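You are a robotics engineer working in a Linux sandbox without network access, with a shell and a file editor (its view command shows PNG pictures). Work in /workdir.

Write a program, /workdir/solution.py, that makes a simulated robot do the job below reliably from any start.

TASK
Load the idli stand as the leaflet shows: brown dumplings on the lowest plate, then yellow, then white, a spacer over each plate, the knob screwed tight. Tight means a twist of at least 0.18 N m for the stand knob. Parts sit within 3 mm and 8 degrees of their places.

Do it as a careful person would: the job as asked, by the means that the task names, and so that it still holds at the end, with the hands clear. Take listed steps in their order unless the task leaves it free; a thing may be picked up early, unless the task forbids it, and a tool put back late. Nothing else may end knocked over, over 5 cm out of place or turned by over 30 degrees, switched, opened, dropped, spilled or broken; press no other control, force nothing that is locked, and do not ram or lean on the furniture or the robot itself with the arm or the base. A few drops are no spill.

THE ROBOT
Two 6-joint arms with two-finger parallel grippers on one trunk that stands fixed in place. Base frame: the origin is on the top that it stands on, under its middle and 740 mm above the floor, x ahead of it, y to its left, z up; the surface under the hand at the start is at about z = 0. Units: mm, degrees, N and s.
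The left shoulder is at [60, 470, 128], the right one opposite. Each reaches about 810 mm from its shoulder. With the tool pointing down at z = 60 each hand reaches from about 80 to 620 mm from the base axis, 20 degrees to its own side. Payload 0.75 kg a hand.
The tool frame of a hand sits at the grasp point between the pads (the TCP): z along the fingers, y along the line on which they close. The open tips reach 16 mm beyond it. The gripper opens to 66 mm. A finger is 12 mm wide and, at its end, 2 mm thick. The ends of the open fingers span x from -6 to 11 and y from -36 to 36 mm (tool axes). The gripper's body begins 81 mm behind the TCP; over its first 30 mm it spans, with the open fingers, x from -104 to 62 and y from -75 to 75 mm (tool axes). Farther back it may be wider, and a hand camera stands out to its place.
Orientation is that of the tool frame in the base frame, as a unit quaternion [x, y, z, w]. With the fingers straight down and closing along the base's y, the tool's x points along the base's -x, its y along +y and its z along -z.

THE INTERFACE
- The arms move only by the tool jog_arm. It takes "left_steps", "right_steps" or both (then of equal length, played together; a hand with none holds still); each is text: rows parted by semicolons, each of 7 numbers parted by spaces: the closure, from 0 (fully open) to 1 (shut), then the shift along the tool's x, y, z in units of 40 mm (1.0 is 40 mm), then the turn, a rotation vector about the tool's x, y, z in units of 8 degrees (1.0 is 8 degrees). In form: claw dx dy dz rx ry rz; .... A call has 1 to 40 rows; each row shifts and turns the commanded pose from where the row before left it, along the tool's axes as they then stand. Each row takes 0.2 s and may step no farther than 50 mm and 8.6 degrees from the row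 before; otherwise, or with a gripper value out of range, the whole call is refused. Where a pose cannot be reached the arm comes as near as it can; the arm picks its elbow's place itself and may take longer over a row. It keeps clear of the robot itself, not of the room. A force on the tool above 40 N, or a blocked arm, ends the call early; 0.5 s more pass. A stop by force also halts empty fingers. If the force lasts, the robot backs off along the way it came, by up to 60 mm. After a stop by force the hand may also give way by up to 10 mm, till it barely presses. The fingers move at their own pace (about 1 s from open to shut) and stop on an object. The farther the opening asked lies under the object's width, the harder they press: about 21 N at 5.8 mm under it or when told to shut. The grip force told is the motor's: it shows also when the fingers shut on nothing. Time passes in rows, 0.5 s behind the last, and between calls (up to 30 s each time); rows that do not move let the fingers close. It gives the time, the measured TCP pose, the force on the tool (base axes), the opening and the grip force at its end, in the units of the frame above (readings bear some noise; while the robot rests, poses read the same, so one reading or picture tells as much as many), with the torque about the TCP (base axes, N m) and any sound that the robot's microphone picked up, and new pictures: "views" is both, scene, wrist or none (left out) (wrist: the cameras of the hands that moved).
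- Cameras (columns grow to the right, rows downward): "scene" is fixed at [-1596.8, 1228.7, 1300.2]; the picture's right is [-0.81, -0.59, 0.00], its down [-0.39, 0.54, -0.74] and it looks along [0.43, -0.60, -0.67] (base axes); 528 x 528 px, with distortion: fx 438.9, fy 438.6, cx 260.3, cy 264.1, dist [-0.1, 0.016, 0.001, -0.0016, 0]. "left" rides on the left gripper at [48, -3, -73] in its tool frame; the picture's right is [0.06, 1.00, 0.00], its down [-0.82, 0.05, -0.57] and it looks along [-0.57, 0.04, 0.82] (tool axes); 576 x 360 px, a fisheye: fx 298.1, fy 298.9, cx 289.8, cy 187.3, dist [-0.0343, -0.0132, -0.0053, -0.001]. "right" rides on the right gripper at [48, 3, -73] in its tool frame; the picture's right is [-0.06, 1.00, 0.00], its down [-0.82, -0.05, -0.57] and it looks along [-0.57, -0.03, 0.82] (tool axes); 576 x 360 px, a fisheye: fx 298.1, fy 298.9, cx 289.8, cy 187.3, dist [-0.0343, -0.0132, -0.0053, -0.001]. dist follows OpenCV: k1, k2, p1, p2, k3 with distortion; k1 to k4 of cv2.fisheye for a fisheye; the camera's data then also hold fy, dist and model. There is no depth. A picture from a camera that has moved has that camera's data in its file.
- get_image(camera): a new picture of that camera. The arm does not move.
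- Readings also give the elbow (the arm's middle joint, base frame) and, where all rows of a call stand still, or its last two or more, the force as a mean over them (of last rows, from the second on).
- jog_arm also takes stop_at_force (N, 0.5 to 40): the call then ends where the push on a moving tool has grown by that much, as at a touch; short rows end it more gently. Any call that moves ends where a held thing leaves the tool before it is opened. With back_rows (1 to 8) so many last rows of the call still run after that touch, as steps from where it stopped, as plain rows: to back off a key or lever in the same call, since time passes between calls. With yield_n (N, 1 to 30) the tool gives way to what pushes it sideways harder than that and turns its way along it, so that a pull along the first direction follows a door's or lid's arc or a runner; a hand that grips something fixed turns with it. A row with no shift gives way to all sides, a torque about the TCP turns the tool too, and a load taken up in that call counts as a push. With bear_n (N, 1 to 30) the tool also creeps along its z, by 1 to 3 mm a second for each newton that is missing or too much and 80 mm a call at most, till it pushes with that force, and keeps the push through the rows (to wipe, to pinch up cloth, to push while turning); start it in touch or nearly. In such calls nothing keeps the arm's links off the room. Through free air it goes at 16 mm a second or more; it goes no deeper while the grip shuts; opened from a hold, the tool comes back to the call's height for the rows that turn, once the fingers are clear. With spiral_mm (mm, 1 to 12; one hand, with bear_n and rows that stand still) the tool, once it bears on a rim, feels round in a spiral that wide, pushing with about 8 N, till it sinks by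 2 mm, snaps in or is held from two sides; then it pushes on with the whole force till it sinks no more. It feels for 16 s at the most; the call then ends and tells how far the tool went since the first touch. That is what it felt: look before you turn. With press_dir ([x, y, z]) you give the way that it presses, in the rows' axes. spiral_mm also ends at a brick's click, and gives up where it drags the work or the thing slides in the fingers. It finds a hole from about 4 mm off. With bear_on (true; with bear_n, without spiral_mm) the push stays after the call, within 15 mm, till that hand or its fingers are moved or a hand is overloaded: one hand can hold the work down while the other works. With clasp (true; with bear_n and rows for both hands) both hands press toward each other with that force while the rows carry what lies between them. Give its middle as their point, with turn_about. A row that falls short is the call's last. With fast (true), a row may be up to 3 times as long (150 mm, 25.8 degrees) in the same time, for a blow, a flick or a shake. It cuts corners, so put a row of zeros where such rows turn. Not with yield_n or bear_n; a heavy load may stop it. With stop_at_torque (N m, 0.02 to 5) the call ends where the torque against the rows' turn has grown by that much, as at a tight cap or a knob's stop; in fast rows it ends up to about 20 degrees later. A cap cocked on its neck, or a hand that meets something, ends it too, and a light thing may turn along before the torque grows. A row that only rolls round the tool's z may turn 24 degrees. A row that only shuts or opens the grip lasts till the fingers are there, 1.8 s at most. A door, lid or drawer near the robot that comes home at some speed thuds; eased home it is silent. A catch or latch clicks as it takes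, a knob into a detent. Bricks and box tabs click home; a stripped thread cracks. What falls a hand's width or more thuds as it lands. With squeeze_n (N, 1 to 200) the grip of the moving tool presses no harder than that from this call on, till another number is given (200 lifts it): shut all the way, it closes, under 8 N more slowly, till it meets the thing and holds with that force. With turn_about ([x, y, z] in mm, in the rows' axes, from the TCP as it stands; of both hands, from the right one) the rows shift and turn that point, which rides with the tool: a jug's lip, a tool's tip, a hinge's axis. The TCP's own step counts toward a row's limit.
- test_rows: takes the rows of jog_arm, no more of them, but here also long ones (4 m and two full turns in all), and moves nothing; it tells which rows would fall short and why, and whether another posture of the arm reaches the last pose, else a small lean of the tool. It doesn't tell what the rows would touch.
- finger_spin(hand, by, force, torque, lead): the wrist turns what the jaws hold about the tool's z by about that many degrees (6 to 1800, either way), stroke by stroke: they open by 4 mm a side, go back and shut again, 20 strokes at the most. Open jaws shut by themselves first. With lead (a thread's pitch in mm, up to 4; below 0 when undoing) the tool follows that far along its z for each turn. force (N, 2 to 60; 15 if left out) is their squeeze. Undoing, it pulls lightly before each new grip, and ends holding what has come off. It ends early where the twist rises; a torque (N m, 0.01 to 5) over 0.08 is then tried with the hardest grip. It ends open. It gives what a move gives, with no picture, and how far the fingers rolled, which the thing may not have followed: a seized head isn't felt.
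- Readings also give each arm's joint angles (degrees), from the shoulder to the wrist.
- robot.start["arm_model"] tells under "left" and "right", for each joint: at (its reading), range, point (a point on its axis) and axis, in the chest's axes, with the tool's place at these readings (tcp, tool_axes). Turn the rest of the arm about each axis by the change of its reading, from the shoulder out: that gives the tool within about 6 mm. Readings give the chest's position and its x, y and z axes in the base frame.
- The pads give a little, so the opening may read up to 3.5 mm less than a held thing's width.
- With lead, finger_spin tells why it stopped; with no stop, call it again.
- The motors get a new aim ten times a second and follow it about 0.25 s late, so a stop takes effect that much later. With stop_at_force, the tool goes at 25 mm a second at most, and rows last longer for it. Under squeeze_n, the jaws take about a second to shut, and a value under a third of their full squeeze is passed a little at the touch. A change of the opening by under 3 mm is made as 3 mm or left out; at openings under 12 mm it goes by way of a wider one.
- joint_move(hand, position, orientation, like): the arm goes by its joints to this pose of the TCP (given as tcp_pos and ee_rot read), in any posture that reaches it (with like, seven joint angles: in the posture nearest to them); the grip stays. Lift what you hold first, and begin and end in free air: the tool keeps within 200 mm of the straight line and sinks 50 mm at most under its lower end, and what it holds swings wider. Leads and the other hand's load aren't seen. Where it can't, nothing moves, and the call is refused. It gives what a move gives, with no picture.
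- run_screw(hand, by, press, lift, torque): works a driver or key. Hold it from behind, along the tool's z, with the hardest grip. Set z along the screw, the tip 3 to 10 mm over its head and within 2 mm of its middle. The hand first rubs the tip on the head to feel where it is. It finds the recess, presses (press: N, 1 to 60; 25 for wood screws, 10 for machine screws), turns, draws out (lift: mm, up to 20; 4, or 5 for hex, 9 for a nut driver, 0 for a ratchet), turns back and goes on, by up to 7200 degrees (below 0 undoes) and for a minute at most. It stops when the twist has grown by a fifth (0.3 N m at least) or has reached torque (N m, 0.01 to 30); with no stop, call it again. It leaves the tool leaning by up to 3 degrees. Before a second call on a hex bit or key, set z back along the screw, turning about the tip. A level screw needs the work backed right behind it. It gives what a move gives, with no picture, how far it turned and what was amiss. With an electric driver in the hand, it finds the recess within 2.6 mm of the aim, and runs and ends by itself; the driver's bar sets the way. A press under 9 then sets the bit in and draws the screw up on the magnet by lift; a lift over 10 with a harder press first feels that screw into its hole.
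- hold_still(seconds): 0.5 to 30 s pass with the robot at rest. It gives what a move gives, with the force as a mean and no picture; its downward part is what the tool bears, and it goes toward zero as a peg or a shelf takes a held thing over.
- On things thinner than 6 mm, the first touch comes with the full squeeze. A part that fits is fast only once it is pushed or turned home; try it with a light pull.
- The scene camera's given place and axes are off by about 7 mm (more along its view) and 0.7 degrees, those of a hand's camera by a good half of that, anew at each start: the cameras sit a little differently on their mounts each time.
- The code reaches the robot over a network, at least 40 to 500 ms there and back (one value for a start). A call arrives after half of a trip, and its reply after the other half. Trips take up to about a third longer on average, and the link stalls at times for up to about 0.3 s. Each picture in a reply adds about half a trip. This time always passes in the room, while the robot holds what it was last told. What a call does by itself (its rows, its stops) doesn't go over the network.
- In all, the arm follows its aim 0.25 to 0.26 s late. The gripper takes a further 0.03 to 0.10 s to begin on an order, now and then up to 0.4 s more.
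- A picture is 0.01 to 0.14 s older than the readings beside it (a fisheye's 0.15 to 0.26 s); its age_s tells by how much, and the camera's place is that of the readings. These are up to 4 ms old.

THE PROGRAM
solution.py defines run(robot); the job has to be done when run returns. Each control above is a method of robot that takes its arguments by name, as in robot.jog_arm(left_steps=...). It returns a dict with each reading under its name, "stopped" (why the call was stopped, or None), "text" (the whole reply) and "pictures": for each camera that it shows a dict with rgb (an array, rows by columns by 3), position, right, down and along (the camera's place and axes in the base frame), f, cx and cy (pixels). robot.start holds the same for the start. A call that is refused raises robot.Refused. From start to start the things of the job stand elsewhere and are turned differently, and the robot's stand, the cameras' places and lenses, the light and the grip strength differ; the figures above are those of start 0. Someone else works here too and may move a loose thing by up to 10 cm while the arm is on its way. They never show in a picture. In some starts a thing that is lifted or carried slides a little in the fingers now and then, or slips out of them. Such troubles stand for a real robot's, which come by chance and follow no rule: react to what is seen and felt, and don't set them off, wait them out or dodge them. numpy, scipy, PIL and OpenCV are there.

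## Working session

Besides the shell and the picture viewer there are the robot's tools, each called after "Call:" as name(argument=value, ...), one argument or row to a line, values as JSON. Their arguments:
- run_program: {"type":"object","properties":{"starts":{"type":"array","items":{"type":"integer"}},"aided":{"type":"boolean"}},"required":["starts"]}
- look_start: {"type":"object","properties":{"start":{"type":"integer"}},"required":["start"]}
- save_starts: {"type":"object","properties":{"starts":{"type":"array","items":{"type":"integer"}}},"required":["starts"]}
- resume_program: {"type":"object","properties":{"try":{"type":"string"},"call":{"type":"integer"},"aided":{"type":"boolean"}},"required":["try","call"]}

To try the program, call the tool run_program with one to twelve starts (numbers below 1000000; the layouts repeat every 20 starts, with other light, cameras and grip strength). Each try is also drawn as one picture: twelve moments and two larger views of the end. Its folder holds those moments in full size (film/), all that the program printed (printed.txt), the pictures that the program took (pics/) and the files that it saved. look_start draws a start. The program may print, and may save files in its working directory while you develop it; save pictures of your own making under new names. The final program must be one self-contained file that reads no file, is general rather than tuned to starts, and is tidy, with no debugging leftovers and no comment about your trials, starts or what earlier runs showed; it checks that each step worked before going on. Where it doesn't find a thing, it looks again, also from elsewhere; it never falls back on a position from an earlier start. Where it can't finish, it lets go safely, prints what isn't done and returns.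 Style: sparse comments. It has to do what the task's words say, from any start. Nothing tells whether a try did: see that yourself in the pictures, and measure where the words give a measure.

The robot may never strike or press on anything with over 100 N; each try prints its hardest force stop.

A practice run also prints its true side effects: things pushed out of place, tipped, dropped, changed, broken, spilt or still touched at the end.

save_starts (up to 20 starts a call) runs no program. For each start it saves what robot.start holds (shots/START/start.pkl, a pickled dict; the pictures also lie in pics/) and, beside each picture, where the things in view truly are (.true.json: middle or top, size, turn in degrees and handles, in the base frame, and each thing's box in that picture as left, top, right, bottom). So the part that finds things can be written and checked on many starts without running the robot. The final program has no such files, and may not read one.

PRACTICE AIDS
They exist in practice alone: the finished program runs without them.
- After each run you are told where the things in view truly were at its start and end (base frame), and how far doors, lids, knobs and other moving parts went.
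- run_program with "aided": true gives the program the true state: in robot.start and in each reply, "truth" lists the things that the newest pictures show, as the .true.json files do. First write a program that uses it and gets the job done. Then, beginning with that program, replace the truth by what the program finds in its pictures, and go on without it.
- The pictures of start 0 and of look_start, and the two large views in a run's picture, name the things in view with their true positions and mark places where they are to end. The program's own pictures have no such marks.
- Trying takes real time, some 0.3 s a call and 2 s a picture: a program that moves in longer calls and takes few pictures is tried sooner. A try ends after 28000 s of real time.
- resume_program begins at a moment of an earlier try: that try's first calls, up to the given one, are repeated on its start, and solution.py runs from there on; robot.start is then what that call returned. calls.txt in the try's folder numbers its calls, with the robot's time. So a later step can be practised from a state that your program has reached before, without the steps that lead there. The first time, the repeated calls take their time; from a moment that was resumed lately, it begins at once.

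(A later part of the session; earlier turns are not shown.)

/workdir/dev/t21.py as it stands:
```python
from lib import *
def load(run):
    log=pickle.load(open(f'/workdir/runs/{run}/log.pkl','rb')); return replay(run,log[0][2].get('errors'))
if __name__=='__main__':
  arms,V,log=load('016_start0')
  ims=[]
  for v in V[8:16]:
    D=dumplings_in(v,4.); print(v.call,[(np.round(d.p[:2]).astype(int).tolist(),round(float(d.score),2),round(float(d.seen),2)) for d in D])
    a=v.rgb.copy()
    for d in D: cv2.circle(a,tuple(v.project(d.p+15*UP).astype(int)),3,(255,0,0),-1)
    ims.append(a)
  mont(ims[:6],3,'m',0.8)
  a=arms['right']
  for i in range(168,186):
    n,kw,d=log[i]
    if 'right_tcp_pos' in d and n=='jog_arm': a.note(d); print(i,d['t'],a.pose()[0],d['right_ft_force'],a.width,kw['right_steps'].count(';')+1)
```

```bash
cd /workdir; cat src/e_cal.py src/f_plan.py; cat dev/mk.sh dev/ed.py dev/show.sh dev/res.sh; cut -c1-200 dev/x3.py
```

```text
# ---------------------------------------------------------------- calibration

class Calibration:
    """Finds both arms' errors from things that stand still and are seen from several places."""

    def __init__(self, arms):
        self.arms, self.marks, self.sightings = arms, [], []

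    def add(self, view, thing, points, pixels, noise, within):
        near = [m for m in self.marks if m.kind == thing.kind and norm(m.p - thing.p) < within]
        if near:
            mark = min(near, key=lambda m: norm(m.p - thing.p))
        else:
            mark = Thing(thing.kind, thing.p, thing.R)
            mark.shades = []
            self.marks.append(mark)
        mark.shades.append(thing.shade)
        mark.score += 2 if thing.kind == "dumpling" and thing.score > 0.85 else 1
        if thing.kind == "plate":
            points = points @ turn(2, np.radians(120 * np.round((thing.yaw - mark.yaw) / 120))).T
        self.sightings.append((view, mark, np.atleast_2d(points), np.atleast_2d(pixels), noise))

    def believed(self, least):
        """The things that were seen surely enough; of two that can't both be there, the one seen last."""
        things = []
        for mark in dict.fromkeys(s[1] for s in reversed(self.sightings)):
            if mark and mark.score >= least:
                if mark.kind not in ("stand", "knob") or all(thing.kind != mark.kind for thing in things):
                    things.append(Thing(mark.kind, mark.p, mark.R))
                    things[-1].shade = np.median(mark.shades, 0)
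        return things

    def misses(self, sightings):
        """A function that gives one arm's misses in its pictures from its errors and the marks' places."""
        views = list(dict.fromkeys(s[0] for s in sightings))
        sizes = [len(s[2]) for s in sightings]
        of_view = np.repeat([views.index(s[0]) for s in sightings], sizes)
        of_mark = np.repeat([self.marks.index(s[1]) if s[1] else -1 for s in sightings], sizes)
        points, pixels = (np.vstack([s[k] for s in sightings]) for k in (2, 3))
        noise = np.repeat([s[4] for s in sightings], sizes)[:, None]
        q, mount_p, mount_R = (np.array([getattr(v, name) for v in views]) for name in ("q", "mount_p", "mount_R"))
        lens, heights = views[0], [m.p[2] for m in self.marks]

        def misses(errors, marks):
            p, R = true_pose(lens.arm.side, q, errors)
            world = np.c_[marks[:, :2], heights][of_mark] + np.einsum("nij,nj->ni", turn(2, np.radians(marks[:, 2]))[of_mark], points)
            at_tool = np.where(of_mark[:, None] < 0, points, np.einsum("ni,nij->nj", world - p[of_view], R[of_view]))
            mount = rotvec(np.radians(errors[28:31])) @ mount_R
            local = np.einsum("ni,nij->nj", at_tool - mount_p[of_view] - errors[25:28], mount[of_view])
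            return (lens.middle + errors[31:33] + lens.given_focal * (1 + errors[33] / 100) * lens.lens(local) - pixels) / noise

        return misses, of_mark

    def solve(self, cuts=(20, 6, 3, 2, 2)):
        count = len(DOUBT)
        values = np.concatenate([arm.errors for arm in self.arms] + [[*m.p[:2], m.yaw] for m in self.marks])
        errors, marks = values[:2 * count].reshape(2, count), values[2 * count:].reshape(-1, 3)
        groups = [[s for s in self.sightings if s[0].arm is arm] for arm in self.arms]
        models = [(k, *self.misses(group)) for k, group in enumerate(groups) if group and self.marks]
        prior = np.r_[np.tile(DOUBT, 2)**-2.0, np.full(marks.size, 1e-5)]
        for cut in cuts:
            normal, pull = np.diag(prior), prior * np.r_[errors.ravel(), np.zeros(marks.size)]
            for k, misses, of_mark in models:
                miss = misses(errors[k], marks)
                slopes = np.zeros((len(miss), 2, len(values)))
                for i, step in enumerate(1e-3 * np.eye(count)):
                    slopes[:, :, k * count + i] = (misses(errors[k] + step, marks) - miss) * 1e3
                for i, step in enumerate(1e-3 * np.eye(3)):
                    slopes[np.arange(len(miss)), :, 2 * count + 3 * np.maximum(of_mark, 0) + i] = (misses(errors[k], marks + step) - miss) * 1e3
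                weight = np.repeat(1 / (1 + (miss**2).sum(1) / cut**2), 2)
                slopes = slopes.reshape(-1, len(values))
                normal, pull = normal + slopes.T * weight @ slopes, pull + slopes.T @ (weight * miss.ravel())
            values -= np.linalg.solve(normal, pull)
        for arm, own in zip(self.arms, errors):
            arm.errors = own
        for mark, (x, y, yaw) in zip(self.marks, marks):
            mark.p[:2], mark.R = (x, y), turn(2, np.radians(yaw))
        for view in {s[0] for s in self.sightings}:
            view.update()

    def study(self, view, within, kinds):
        """Find the things of these kinds in a view and note them."""
        found = []
        if "finger" in kinds and sum(s[1] is None and s[0].arm is view.arm for s in self.sightings) < 4:
            tips = fit_outline(view, Thing("finger", view.tool_p, view.tool_R), np.c_[view.R.T * [[4], [4], [3]], np.zeros((3, 3))],
                               view.both_fingers([FINGERTIP]))
            points = np.array([(3, sign * (view.width / 2 + 3), 10) for sign in (1, -1)])
            if tips.score > 0.6:
                self.sightings.append((view, None, points, view.project(tips.at(points)), 3.0))
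        if "plate" in kinds:
            for plate, numbers, pixels in plates_in(view, TRAY_FLOOR):
                self.add(view, plate, HOLES[numbers], pixels, 0.35, 2.5 * within)
                found.append(plate)
        for kind, find, height, noise in (("dumpling", dumplings_in, 15, 0.8), ("spacer", spacers_in, 18, 0.4), ("knob", knobs_in, 15, 0.6)):
            for thing in find(view, TRAY_FLOOR) if kind in kinds else []:
                if thing.seen > 0.6:
                    self.add(view, thing, [0, 0, height], view.project(thing.at([0, 0, height])), noise * (1 if thing.seen > 0.85 else 3), within)
                found.append(thing)
        for stand in stands_in(view) if "stand" in kinds else []:
            self.add(view, stand, [0, 0, 2], view.project(stand.at([0, 0, 2])), 0.5, within)
            found.append(stand)
        return found


# ---------------------------------------------------------------- paths

def box(xs, ys, zs, spacing=14.0):
    """Points on the faces of a box."""
    axes = [np.linspace(a, b, int(np.ceil((b - a) / spacing)) + 1) for a, b in (xs, ys, zs)]
    points = np.stack(np.meshgrid(*axes), -1).reshape(-1, 3)
    return points[((points == points.min(0)) | (points == points.max(0))).any(1)]


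BODY = np.vstack([box((-22, 22), (-75, 75), (-105, -81)), box((-35, 32), (-36, 36), (-135, -95), 24),
                  box((42, 62), (-12, 12), (-83, -63)), box((-104, -36), (-21, 21), (-150, -102), 17),
                  box((-32, 32), (-42, 42), (-235, -150), 32)])
JAW = np.vstack([box(xs, ys, (z, z), 12) for z, xs, ys in [
    (16, (-3, 8), (0, 2)), (6, (-6, 10), (1, 7)), (-6, (-10, 13), (2, 13)), (-18, (-14, 16), (3, 19)),
    (-30, (-18, 19), (4, 24)), (-43, (-23, 27), (5, 29)), (-56, (-28, 27), (6, 30)), (-70, (-22, 22), (5, 32))]])
RIGHT_WALL, FAR_WALL = -600.0, 640.0
PLUMB = np.array([1, 1, 1, 1, 0])
HAND_BALLS = np.array([(0, 0, -10), (0, 0, -90), (-70, 0, -125), (0, 0, -160)], float)
BALL_RADII = np.array([48, 82, 48, 58] + [50] * 7)


def hand_points(opening, load=None):
    jaw = JAW + [0, opening / 2, 0]
    return np.vstack([BODY, jaw, jaw * [1, -1, 1]] + ([] if load is None else [load]))


def balls(arm, q):
    """Middles of the balls that cover the hand and the forearm."""
    p, R, elbow, wrist = forward(arm.side, np.atleast_2d(q))
    forearm = wrist[:, None] + np.linspace(0, 1, 7)[:, None] * (elbow - wrist)[:, None]
    return np.concatenate([p[:, None] + HAND_BALLS @ np.swapaxes(R, 1, 2), forearm], 1)


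class Room:
    """What a hand must keep clear of: upright posts (x, y, radius, top), the leaning leaflet, the walls and the other arm."""

    def __init__(self, posts, leaflet, other):
        self.posts, self.leaflet = np.array(posts, float).reshape(-1, 4), leaflet
        self.other = balls(other, other.q)

    def clearance(self, arm, q, hand, floor=0.0):
        q = np.atleast_2d(q)
        p, R = arm.pose(q)
        elbow, wrist = forward(arm.side, q)[2:]
        forearm = wrist[:, None] + np.linspace(0, 1, 16)[:, None] * (elbow - wrist)[:, None] - 50 * UP
        x, y, z = np.moveaxis(np.concatenate([p[:, None] + hand @ np.swapaxes(R, 1, 2), forearm], 1), -1, 0).astype(np.float32)
        leaflet = np.maximum(0.93 * (self.leaflet + 0.38 * z - x), np.maximum(z - 270, np.abs(y) - 330))
        apart = norm(balls(arm, q)[:, :, None] - self.other, axis=-1) - BALL_RADII - BALL_RADII[:, None]
        upper_arm = SHOULDER[arm.side][1] + 300 * np.sin(q[:, 1] - 0.2) * np.sin(q[:, 0])
        walls = np.min([y.min(1) - RIGHT_WALL, upper_arm - 10 - RIGHT_WALL, FAR_WALL - x.max(1)], 0)
        gap = np.min([(z - floor).min(1), leaflet.min(1), walls, apart.min((1, 2)), 8 * joint_room(q) + 11], 0)
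        lowest = z.min(1)
        for px, py, radius, top in self.posts:
            near = (lowest < top + 40) & (np.hypot(p[:, 0] - px, p[:, 1] - py) < radius + (160 if top < 60 else 500))
            if near.any():
                gap[near] = np.minimum(gap[near], np.maximum(np.hypot(x[near] - px, y[near] - py) - radius, z[near] - top).min(1))
        for barred in arm.barred:
            gap = np.minimum(gap, np.degrees(np.abs(q - barred)[:, :5].max(1)))
        return np.minimum(gap, 40)

    def route(self, arm, start, goal, hand, margin=13.0):
        """Stances from start to goal that keep the margin, or near the ends as much of it as these have."""
        ends = self.clearance(arm, arm.joints([start, goal]), hand)
        scale = np.array([1, 1, 1.2, 2, 2])
        dice = np.random.default_rng(1)

        def free(a, b):
            q = arm.line(a, b)
            if np.abs(np.diff(q, axis=0)).max() > 0.25:
                return False
            p = np.linspace(a, b, len(q))[:, :3]
            need = np.minimum(margin, np.minimum(*(gap + 0.08 * norm(p - end[:3], axis=1) for gap, end in zip(ends, (start, goal)))) - 2)
            need = np.maximum(need, np.minimum(ends[0] - 2 + 0.5 * norm(p - start[:3], axis=1), min(3, ends[1] - 2)))
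            return all((self.clearance(arm, q[k::3], hand) >= need[k::3]).all() for k in range(min(3, len(q))))

        def shortened(path):
            done = [0]
            while done[-1] < len(path) - 1:
                done.append(next(k for k in range(len(path) - 1, done[-1], -1) if k == done[-1] + 1 or free(path[done[-1]], path[k])))
            return [path[k] for k in done]

        if ends[1] < -2:
            return None
        options = [[start, goal]]
        for z in (max(start[2], goal[2]), 95, 130, 170, 215, 245):
            up, down = (np.r_[s[:2], max(s[2], z), s[3:]] for s in (start, goal))
            options += [[start, up, goal], [start, down, goal], [start, up, down, goal], [start, up * PLUMB, down * PLUMB, goal]]
        for a in range(0, 360, 45):
            options += [[start, end + np.r_[90 * level(a), 0, 0], goal] for end in (start, goal)]
        for path in sorted(options, key=lambda s: norm(np.diff(s, axis=0) * scale, axis=1).sum()):
            if all(free(a, b) for a, b in zip(path, path[1:])):
                return [s for k, s in enumerate(path) if k == 0 or norm(s - path[k - 1]) > 0.1]
        trees = [[start]], [[goal]]
        for count in range(900):
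            grown, other = trees[count % 2], trees[1 - count % 2]
            aim = start + dice.uniform(-0.2, 1.2) * (goal - start) + dice.normal(size=5) * [90, 90, 45, 30, 7] + [0, 0, 35, 0, 0]
            branch = min(grown, key=lambda path: norm((path[-1] - aim) * scale))
            aim = branch[-1] + (aim - branch[-1]) * min(1, dice.uniform(25, 90) / norm((aim - branch[-1]) * scale))
            if free(branch[-1], aim):
                grown.append(branch + [aim])
                meet = min(other, key=lambda path: norm((path[-1] - aim) * scale))
                if free(aim, meet[-1]):
                    path = grown[-1] + meet[::-1]
                    return shortened(path[::-1] if count % 2 else path)
        return None
#!/bin/bash
cd /workdir; cat src/*.py dev/rec.py dev/$1.py > solution.py; python3 -m py_compile solution.py && echo built $1
def sub(f,*pairs):
    f='/workdir/src/'+f if '/' not in f else f
    s=open(f).read()
    for a,b in zip(pairs[::2],pairs[1::2]):
        assert s.count(a)==1,(f,s.count(a),a)
        s=s.replace(a,b)
    open(f,'w').write(s)
#!/bin/bash
grep -v -e ' route ' /workdir/runs/$1/dbg.txt | sed 's/np.float64//g; s/array//g; s/  */ /g; s/\[ /[/g; s/ \]/]/g' | sed "s, \.00\?\b,,g" | cut -c1-${2:-190}
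#!/bin/bash
# res.sh RUN CALL 'python code using job'
cd /workdir; python3 - "$@" <<'P'
import sys,pickle,base64
run,call=sys.argv[1],int(sys.argv[2]); code=sys.argv[3] if len(sys.argv)>3 else 'job.work(); job.retire()'
blob=base64.b64encode(pickle.load(open(f'runs/{run}/snaps.pkl','rb'))[call]).decode()
body='\n'.join('    '+l for l in code.split('\n'))
open('dev/xr.py','w').write(f'def _go(r):\n    job = restore(r, "{blob}", {call})\n{body}\ndef run(robot): dev_run(robot, _go)\n')
P
dev/mk.sh xr
_run = run
def run(robot): dev_run(robot, _run)
```

```bash
cd /workdir; cat dev/rec.py; cat dev/t37.py; ls runs | tail -20
```

```text
import pickle as _pickle, time as _time, traceback as _tb
class Rec:
    def __init__(s, robot):
        s.r = robot; s.start = robot.start; s.Refused = robot.Refused; s.log = [('start', {}, robot.start)]; s.t = 0; s.base = 0; s.truth = robot.start.get('truth')
    def __getattr__(s, n):
        f = getattr(s.r, n)
        def g(**kw):
            d = f(**kw); s.log.append((n, kw, d)); s.t = d.get('t', s.t); s.truth = d.get('truth') or s.truth; return d
        return g
    def save(s): _pickle.dump(s.log, open('log.pkl', 'wb'))
_out = []
def dbg(*a):
    line = ' '.join(np.array2string(np.asarray(x), precision=2, suppress_small=True, max_line_width=200) if isinstance(x, np.ndarray) else ('%.2f' % x if isinstance(x, float) else str(x)) for x in a)
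    _out.append('%3d %6.1f %s' % (len(REC.log) - 1, REC.t, line) if REC else line)
REC = None
def dev_run(robot, fn):
    global REC
    REC = Rec(robot)
    try: fn(REC)
    except Exception: dbg(_tb.format_exc()); print(_tb.format_exc()[-600:])
    finally:
        REC.save(); open('dbg.txt', 'w').write('\n'.join(_out) + '\n')
_MID = {'stand': 92, 'plate': 14, 'spacer': 11, 'knob': 11.5, 'dumpling': 18.7}
_G = [1 + 0j, 0j]
def _kind(t): return next((k for k in ('knob', 'stand', 'plate', 'spacer', 'dumpling') if k in t['name']), None)
def _mine(t):
    c = _G[0] * complex(*t['centre'][:2]) + _G[1]; return np.array([c.real, c.imag, t['centre'][2]])
def gauge(job):
    things = job.loose + job.stack
    REC.log[0][2]['errors'] = {'left': job.left.errors, 'right': job.right.errors}
    first = {}
    for n, kw, d in REC.log:
        for t in d.get('truth') or []: first[(t['name'], tuple(t['centre']))] = t
    A = []
    for th in things:
        T = [t for t in first.values() if _kind(t) == th.kind]
        if T:
            t = min(T, key=lambda t: norm(np.array(t['centre'][:2]) - th.p[:2]))
            if norm(np.array(t['centre'][:2]) - th.p[:2]) < 14: A.append((complex(*t['centre'][:2]), complex(*th.p[:2])))
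    if len(A) > 3:
        A = np.array(A); _G[:] = np.linalg.lstsq(np.c_[A[:, 0], np.ones(len(A))], A[:, 1], rcond=None)[0]
    dbg('survey', {k: sum(t.kind == k for t in things) for k in _MID}, 'matched', len(A), 'cast', job.cast)
def tr(thing):
    T = [t for t in REC.truth or [] if _kind(t) == thing.kind]
    c = thing.at([0, 0, _MID[thing.kind]])
    if not T: return 'T?'
    t = min(T, key=lambda t: norm(_mine(t) - c)); e = _mine(t) - c
    yaw = ' y%.0f' % wrap(t['yaw'] + 90 - thing.yaw + np.degrees(np.angle(_G[0])), 120) if thing.kind == 'plate' else ''
    return 'T(%.1f %.1f %.1f%s t%d)' % (*e, yaw, t['tilt']) if norm(e) < 130 else 'T?'
def seated(d, plate):
    try:
        T = REC.truth
        D = min((t for t in T if 'dumpl' in t['name']), key=lambda t: norm(np.array(t['centre']) - d.p - [0, 0, 19]))
        P = min((t for t in T if 'plate' in t['name']), key=lambda t: norm(np.array(t['centre']) - plate.p - [0, 0, 14]))
        W = np.array(P['centre']) + WELLS @ turn(2, np.radians(P['yaw'] + 90)).T
        e = min((np.array(D['centre']) - w for w in W), key=norm)
        return '%s off %.1f %.1f z %d tilt %d' % (D['name'][:5], e[0], e[1], D['centre'][2], D['tilt'])
    except Exception: return '?'
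_snaps = {}
def _plain(t): return t and dict(vars(t))
def _thing(d):
    if not d: return None
    t = Thing(d['kind'], d['p']); vars(t).update(d); return t
def snap(job):
    if job.left.hold or job.right.hold or not job.places: return
    state = {k: v for k, v in vars(job).items() if k not in ('robot', 'left', 'right', 'views', 'loose', 'stack', 'places', 'dismissed')}
    _snaps[len(REC.log) - 1 + REC.base] = _pickle.dumps(dict(state=state, G=list(_G), loose=[_plain(t) for t in job.loose], stack=[_plain(t) for t in job.stack], places=[_plain(t) for t in job.places],
        arms={a.side: {k: getattr(a, k) for k in ('errors', 'closure', 'command', 'goal', 'way')} for a in (job.left, job.right)}))
    dbg('SNAP', len(REC.log) - 1 + REC.base, len(job.stack))
    _pickle.dump(_snaps, open('snaps.pkl', 'wb'))
def restore(robot, blob, base):
    import base64
    s = _pickle.loads(base64.b64decode(blob)); job = Job(robot); vars(job).update(s['state']); _G[:] = s['G']; REC.base = base
    job.loose, job.stack, job.places = ([_thing(d) for d in s[k]] for k in ('loose', 'stack', 'places'))
    for a in (job.left, job.right): vars(a).update(s['arms'][a.side])
    REC.log[0][2]['errors'] = {'left': job.left.errors, 'right': job.right.errors}
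    return job

def knobs():
    if not REC.truth: return ""
    d = REC.r.get_image(camera='scene'); REC.log.append(('get_image', {}, {'truth': d.get('truth')}))
    return [(t['name'][5:10], t['centre'], t['yaw'], t['tilt']) for t in d.get('truth') or [] if 'stand' in t['name'] or 'plate' in t['name'] and t['centre'][2] > 120] if REC.truth else ''
from t21 import *
import base64
def job_from(run,call=None):
    S=pickle.load(open(f'/workdir/runs/{run}/snaps.pkl','rb')); call=call or max(S)
    s=pickle.loads(S[call]); log=pickle.load(open(f'/workdir/runs/{run}/log.pkl','rb'))
    job=Job(FakeRobot(log[0][2])); vars(job).update(s['state'])
    def th(d):
        t=Thing(d['kind'],d['p']); vars(t).update(d); return t
    job.loose,job.stack,job.places=([th(d) for d in s[k]] for k in ('loose','stack','places'))
    for a in (job.left,job.right):
        vars(a).update(s['arms'][a.side]); a.q=a.goal
    return job,sorted(S)
if __name__=='__main__':
  for run in ('030_start100','030_start101','030_start102','030_start107'):
    job,calls=job_from(run)
    job,_=job_from(run,calls[min(len(calls)-1,1)])
    job.stack=job.stack[:1]
    for p in (job.stack[0].p.copy(),(280,-20,0),(300,-80,0),(380,-120,0)):
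      job.stack[0].p[:]=p
      out=[]
      for arm in (job.left,job.right):
        o=job.other(arm); o.q=o.joints(PARK[o.side])
        st=job.viewpoint(arm,job.top.p,0,22,480); q=arm.joints(st)
        out.append((st.round(),np.degrees(q[:3]).round(),round(job.room(arm).clearance(arm,arm.joints(PARK[arm.side]),hand_points(66))[0])))
      job.left.q=job.left.joints(out[0][0])
      dbg=lambda *a: print(*a)
      print(run,np.round(p),out,job.best_yaw())
028_start101
028_start102
028_start103
028_start105
028_start107
028_start108
028_start112
029_start108
030_start100
030_start101
030_start102
030_start105
030_start107
030_start108
031_start100
031_start101
031_start102
031_start104
031_start105
031_start112
```

```bash
cd /workdir/dev; cat t43.py; cat t21.py | head -30; cat x5.py | cut -c1-200; cat t39.py
```

```text
from lib import *
def wells():
    for r,c,k,vd,pd,ds,ab,tl in pickle.load(open('/workdir/tmp/wells.pkl','rb')):
        v=View.__new__(View); vars(v).update(vd); a=Arm.__new__(Arm); vars(a).update(vd['arm']); v.arm=a
        rr,g,b=cv2.split(np.log(np.asarray(v.rgb,np.float32)[...,:3]+16)); v.image=cv2.merge([(rr+g+b)/3,rr-g,b-g])
        p=Thing('plate',pd['p'],pd['R']); yield r,c,k,v,p,ds,ab,tl
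if __name__=='__main__':
    rows=[]
    for r,c,k,v,plate,ds,ab,tl in wells():
        for name,w,off in ds:
            d=Thing('dumpling',plate.at(WELLS[w]),plate.R)
            f=fit_outline(v,d,[2,2,0,0,0,0])
            ray=d.middle-v.p; h=unit(ray[:2]); e=(f.p-d.p)[:2]-off
            if k=='RESULT' and norm((d.p-v.tool_p)[:2])>30+0.7*0: 
                pad=v.tool_p+v.tool_R@[0,0,75]
                if norm(pad-d.middle)>25: continue
            rows.append((k,name,v.arm.side,len(ab),e@h,h[0]*e[1]-h[1]*e[0],f.score,f.seen,np.hypot(*ray[:2])/-ray[2],norm(ray)))
    pickle.dump(rows,open('/workdir/tmp/rows.pkl','wb'))
    for key in sorted({r[:4] for r in rows}):
        A=np.array([r[4:] for r in rows if r[:4]==key and r[7]>0.7])
        if len(A): print(key,len(A),'mean',A.mean(0),'sd',A[:,:3].std(0),'max',np.hypot(A[:,0],A[:,1]).max().round(1),'minscore',A[:,2].min().round(2))
from lib import *
def load(run):
    log=pickle.load(open(f'/workdir/runs/{run}/log.pkl','rb')); return replay(run,log[0][2].get('errors'))
if __name__=='__main__':
  arms,V,log=load('016_start0')
  ims=[]
  for v in V[8:16]:
    D=dumplings_in(v,4.); print(v.call,[(np.round(d.p[:2]).astype(int).tolist(),round(float(d.score),2),round(float(d.seen),2)) for d in D])
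    a=v.rgb.copy()
    for d in D: cv2.circle(a,tuple(v.project(d.p+15*UP).astype(int)),3,(255,0,0),-1)
    ims.append(a)
  mont(ims[:6],3,'m',0.8)
  a=arms['right']
  for i in range(168,186):
    n,kw,d=log[i]
    if 'right_tcp_pos' in d and n=='jog_arm': a.note(d); print(i,d['t'],a.pose()[0],d['right_ft_force'],a.width,kw['right_steps'].count(';')+1)
def _go(r):
    job = Job(r); job.survey(); gauge(job.loose)
    REC.log[0][2]['errors'] = {'left': job.left.errors, 'right': job.right.errors}
    dice = np.random.default_rng(int(abs(job.loose[0].p[0]) * 100))
    def drop(arm, thing, at, z):
        try:
            heading = job.take(arm, thing, Thing(thing.kind, job.axis(120) + (41 * level(-90) if thing.kind == 'dumpling' else 0)), 35)
            way = unit((job.axis(0) - [*at, 0]))
            job.travel(arm, arm.hold.stance(np.r_[at, z] - 50 * way, heading))
            step = arm.read_R.T @ way * 22 / 40
            rows = "; ".join("%.3f %.4f %.4f %.4f 0 0 0" % (c, *(step * k)) for c, k in ((1, .5), (1, 1), (.3, 1), (.3, .7), (.3, 0), (.3, 0)))
            arm.note(r.jog_arm(**{arm.side + '_steps': rows})); arm.closure = .3; arm.hold = None; arm.note(r.hold_still(seconds=1.5)); arm.restart()
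            dbg('dropped', thing.kind, at, z)
            job.loose.append(Thing('ghost', [*at, 10]))
        except Trouble as e:
            dbg('trouble', e); arm.grip(60); arm.hold = None; arm.restart()
    POST['ghost'] = [(35, 35)]
    R = job.right; s = job.axis(0)
    D = sorted(job.all('dumpling'), key=lambda t: -t.p[1]); S = sorted(job.all('spacer'), key=lambda t: -t.p[1])
    edge = D[0].p[1]
    drop(R, D[0], (190, edge + 95), 170)
    drop(R, D[1], (390, edge + 90), 110)
    drop(R, D[2], (290, edge + 30), 130)
    drop(R, D[3], (220, edge - 10), 70)
    drop(R, D[4], (350, edge - 20), 150)
    drop(R, S[0], (280, edge - 65), 170)
    drop(R, S[1], (150, edge + 20), 110)
    drop(R, S[2], (415, edge - 40), 70)
    drop(R, job.all('knob')[0], (360, edge - 80), 170)
    drop(R, D[8], (260, edge - 140), 100)
    for x, y, h, d in ((290, edge - 80, 40, 300), (290, edge + 50, 55, 300), (220, edge + 30, 90, 200), (380, edge + 30, 20, 200), (300, edge - 60, -20, 200), (350, edge - 60, 80, 200), (220, edge - 4
        try: job.look_at(R, (x, y, 10), h, -5, d)
        except Trouble: pass
    job.travel(R, PARK['right'])
    P = sorted(job.all('plate'), key=lambda t: t.p[1]); L = job.left
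    drop(L, P[0], P[0].p[:2] + [10, -50], 190)
    drop(L, P[2], P[2].p[:2] + [40, -70], 120)
    for x, y, h, d in ((290, 200, -50, 300), (290, 300, -30, 300), (260, 130, -90, 200), (300, 270, -10, 200)):
        try: job.look_at(L, (x, y, 10), h, -5, d)
        except Trouble: pass
def run(robot): dev_run(robot, _go)
from lib import *
# dumpling offsets in the plate frame (radial, tangential), around the knob stage
for run in sys.argv[1:]:
    log=pickle.load(open(f'/workdir/runs/{run}/log.pkl','rb'))
    ev={}
    for l in open(f'/workdir/runs/{run}/dbg.txt'):
        w=l.split()
        if len(w)>3 and w[0].isdigit() and (w[2] in('press','SETBACK') or w[2]=='leave' and w[3] in('knob','spacer','plate')): ev[int(w[0])]=' '.join(w[2:4])
    last=None; print('==',run); stop=0
    start=[k for k in ev if ev[k]=='leave spacer'][-1]+20
    for i,(n,kw,d) in enumerate(log):
        if i<start: continue
        if i in ev:
            print('   ',i,ev[i])
            stop+='SETBACK' in ev[i]
        if stop>int(os.environ.get("N",0)) and i not in ev: break
        T=d.get('truth')
        if not T or n!='get_image': continue
        P=[t for t in T if 'plate' in t['name']]; out=[]
        for t in T:
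            if 'dumpl' in t['name']:
                p=[p for p in P if abs(p['centre'][2]+8-t['centre'][2])<5]
                if not p: continue
                p=p[0]; v=turn(2,-np.radians(p['yaw']+90))@(np.array(t['centre'])-p['centre'])
                k=norm((v-WELLS)[:,:2],axis=1).argmin(); e=turn(2,-np.radians(60+120*k))@(v-WELLS[k])
                out.append('%s%d(%4.1f %4.1f)'%(t['name'][0],k,e[0],e[1]))
        top=max(P,key=lambda p:p['centre'][2]) if P else None
        s=' '.join(sorted(out,reverse=True))
        if s!=last and top: print(i,top['centre'][:2],[p['yaw'] for p in sorted(P,key=lambda p:p['centre'][2])],s)
        last=s
```

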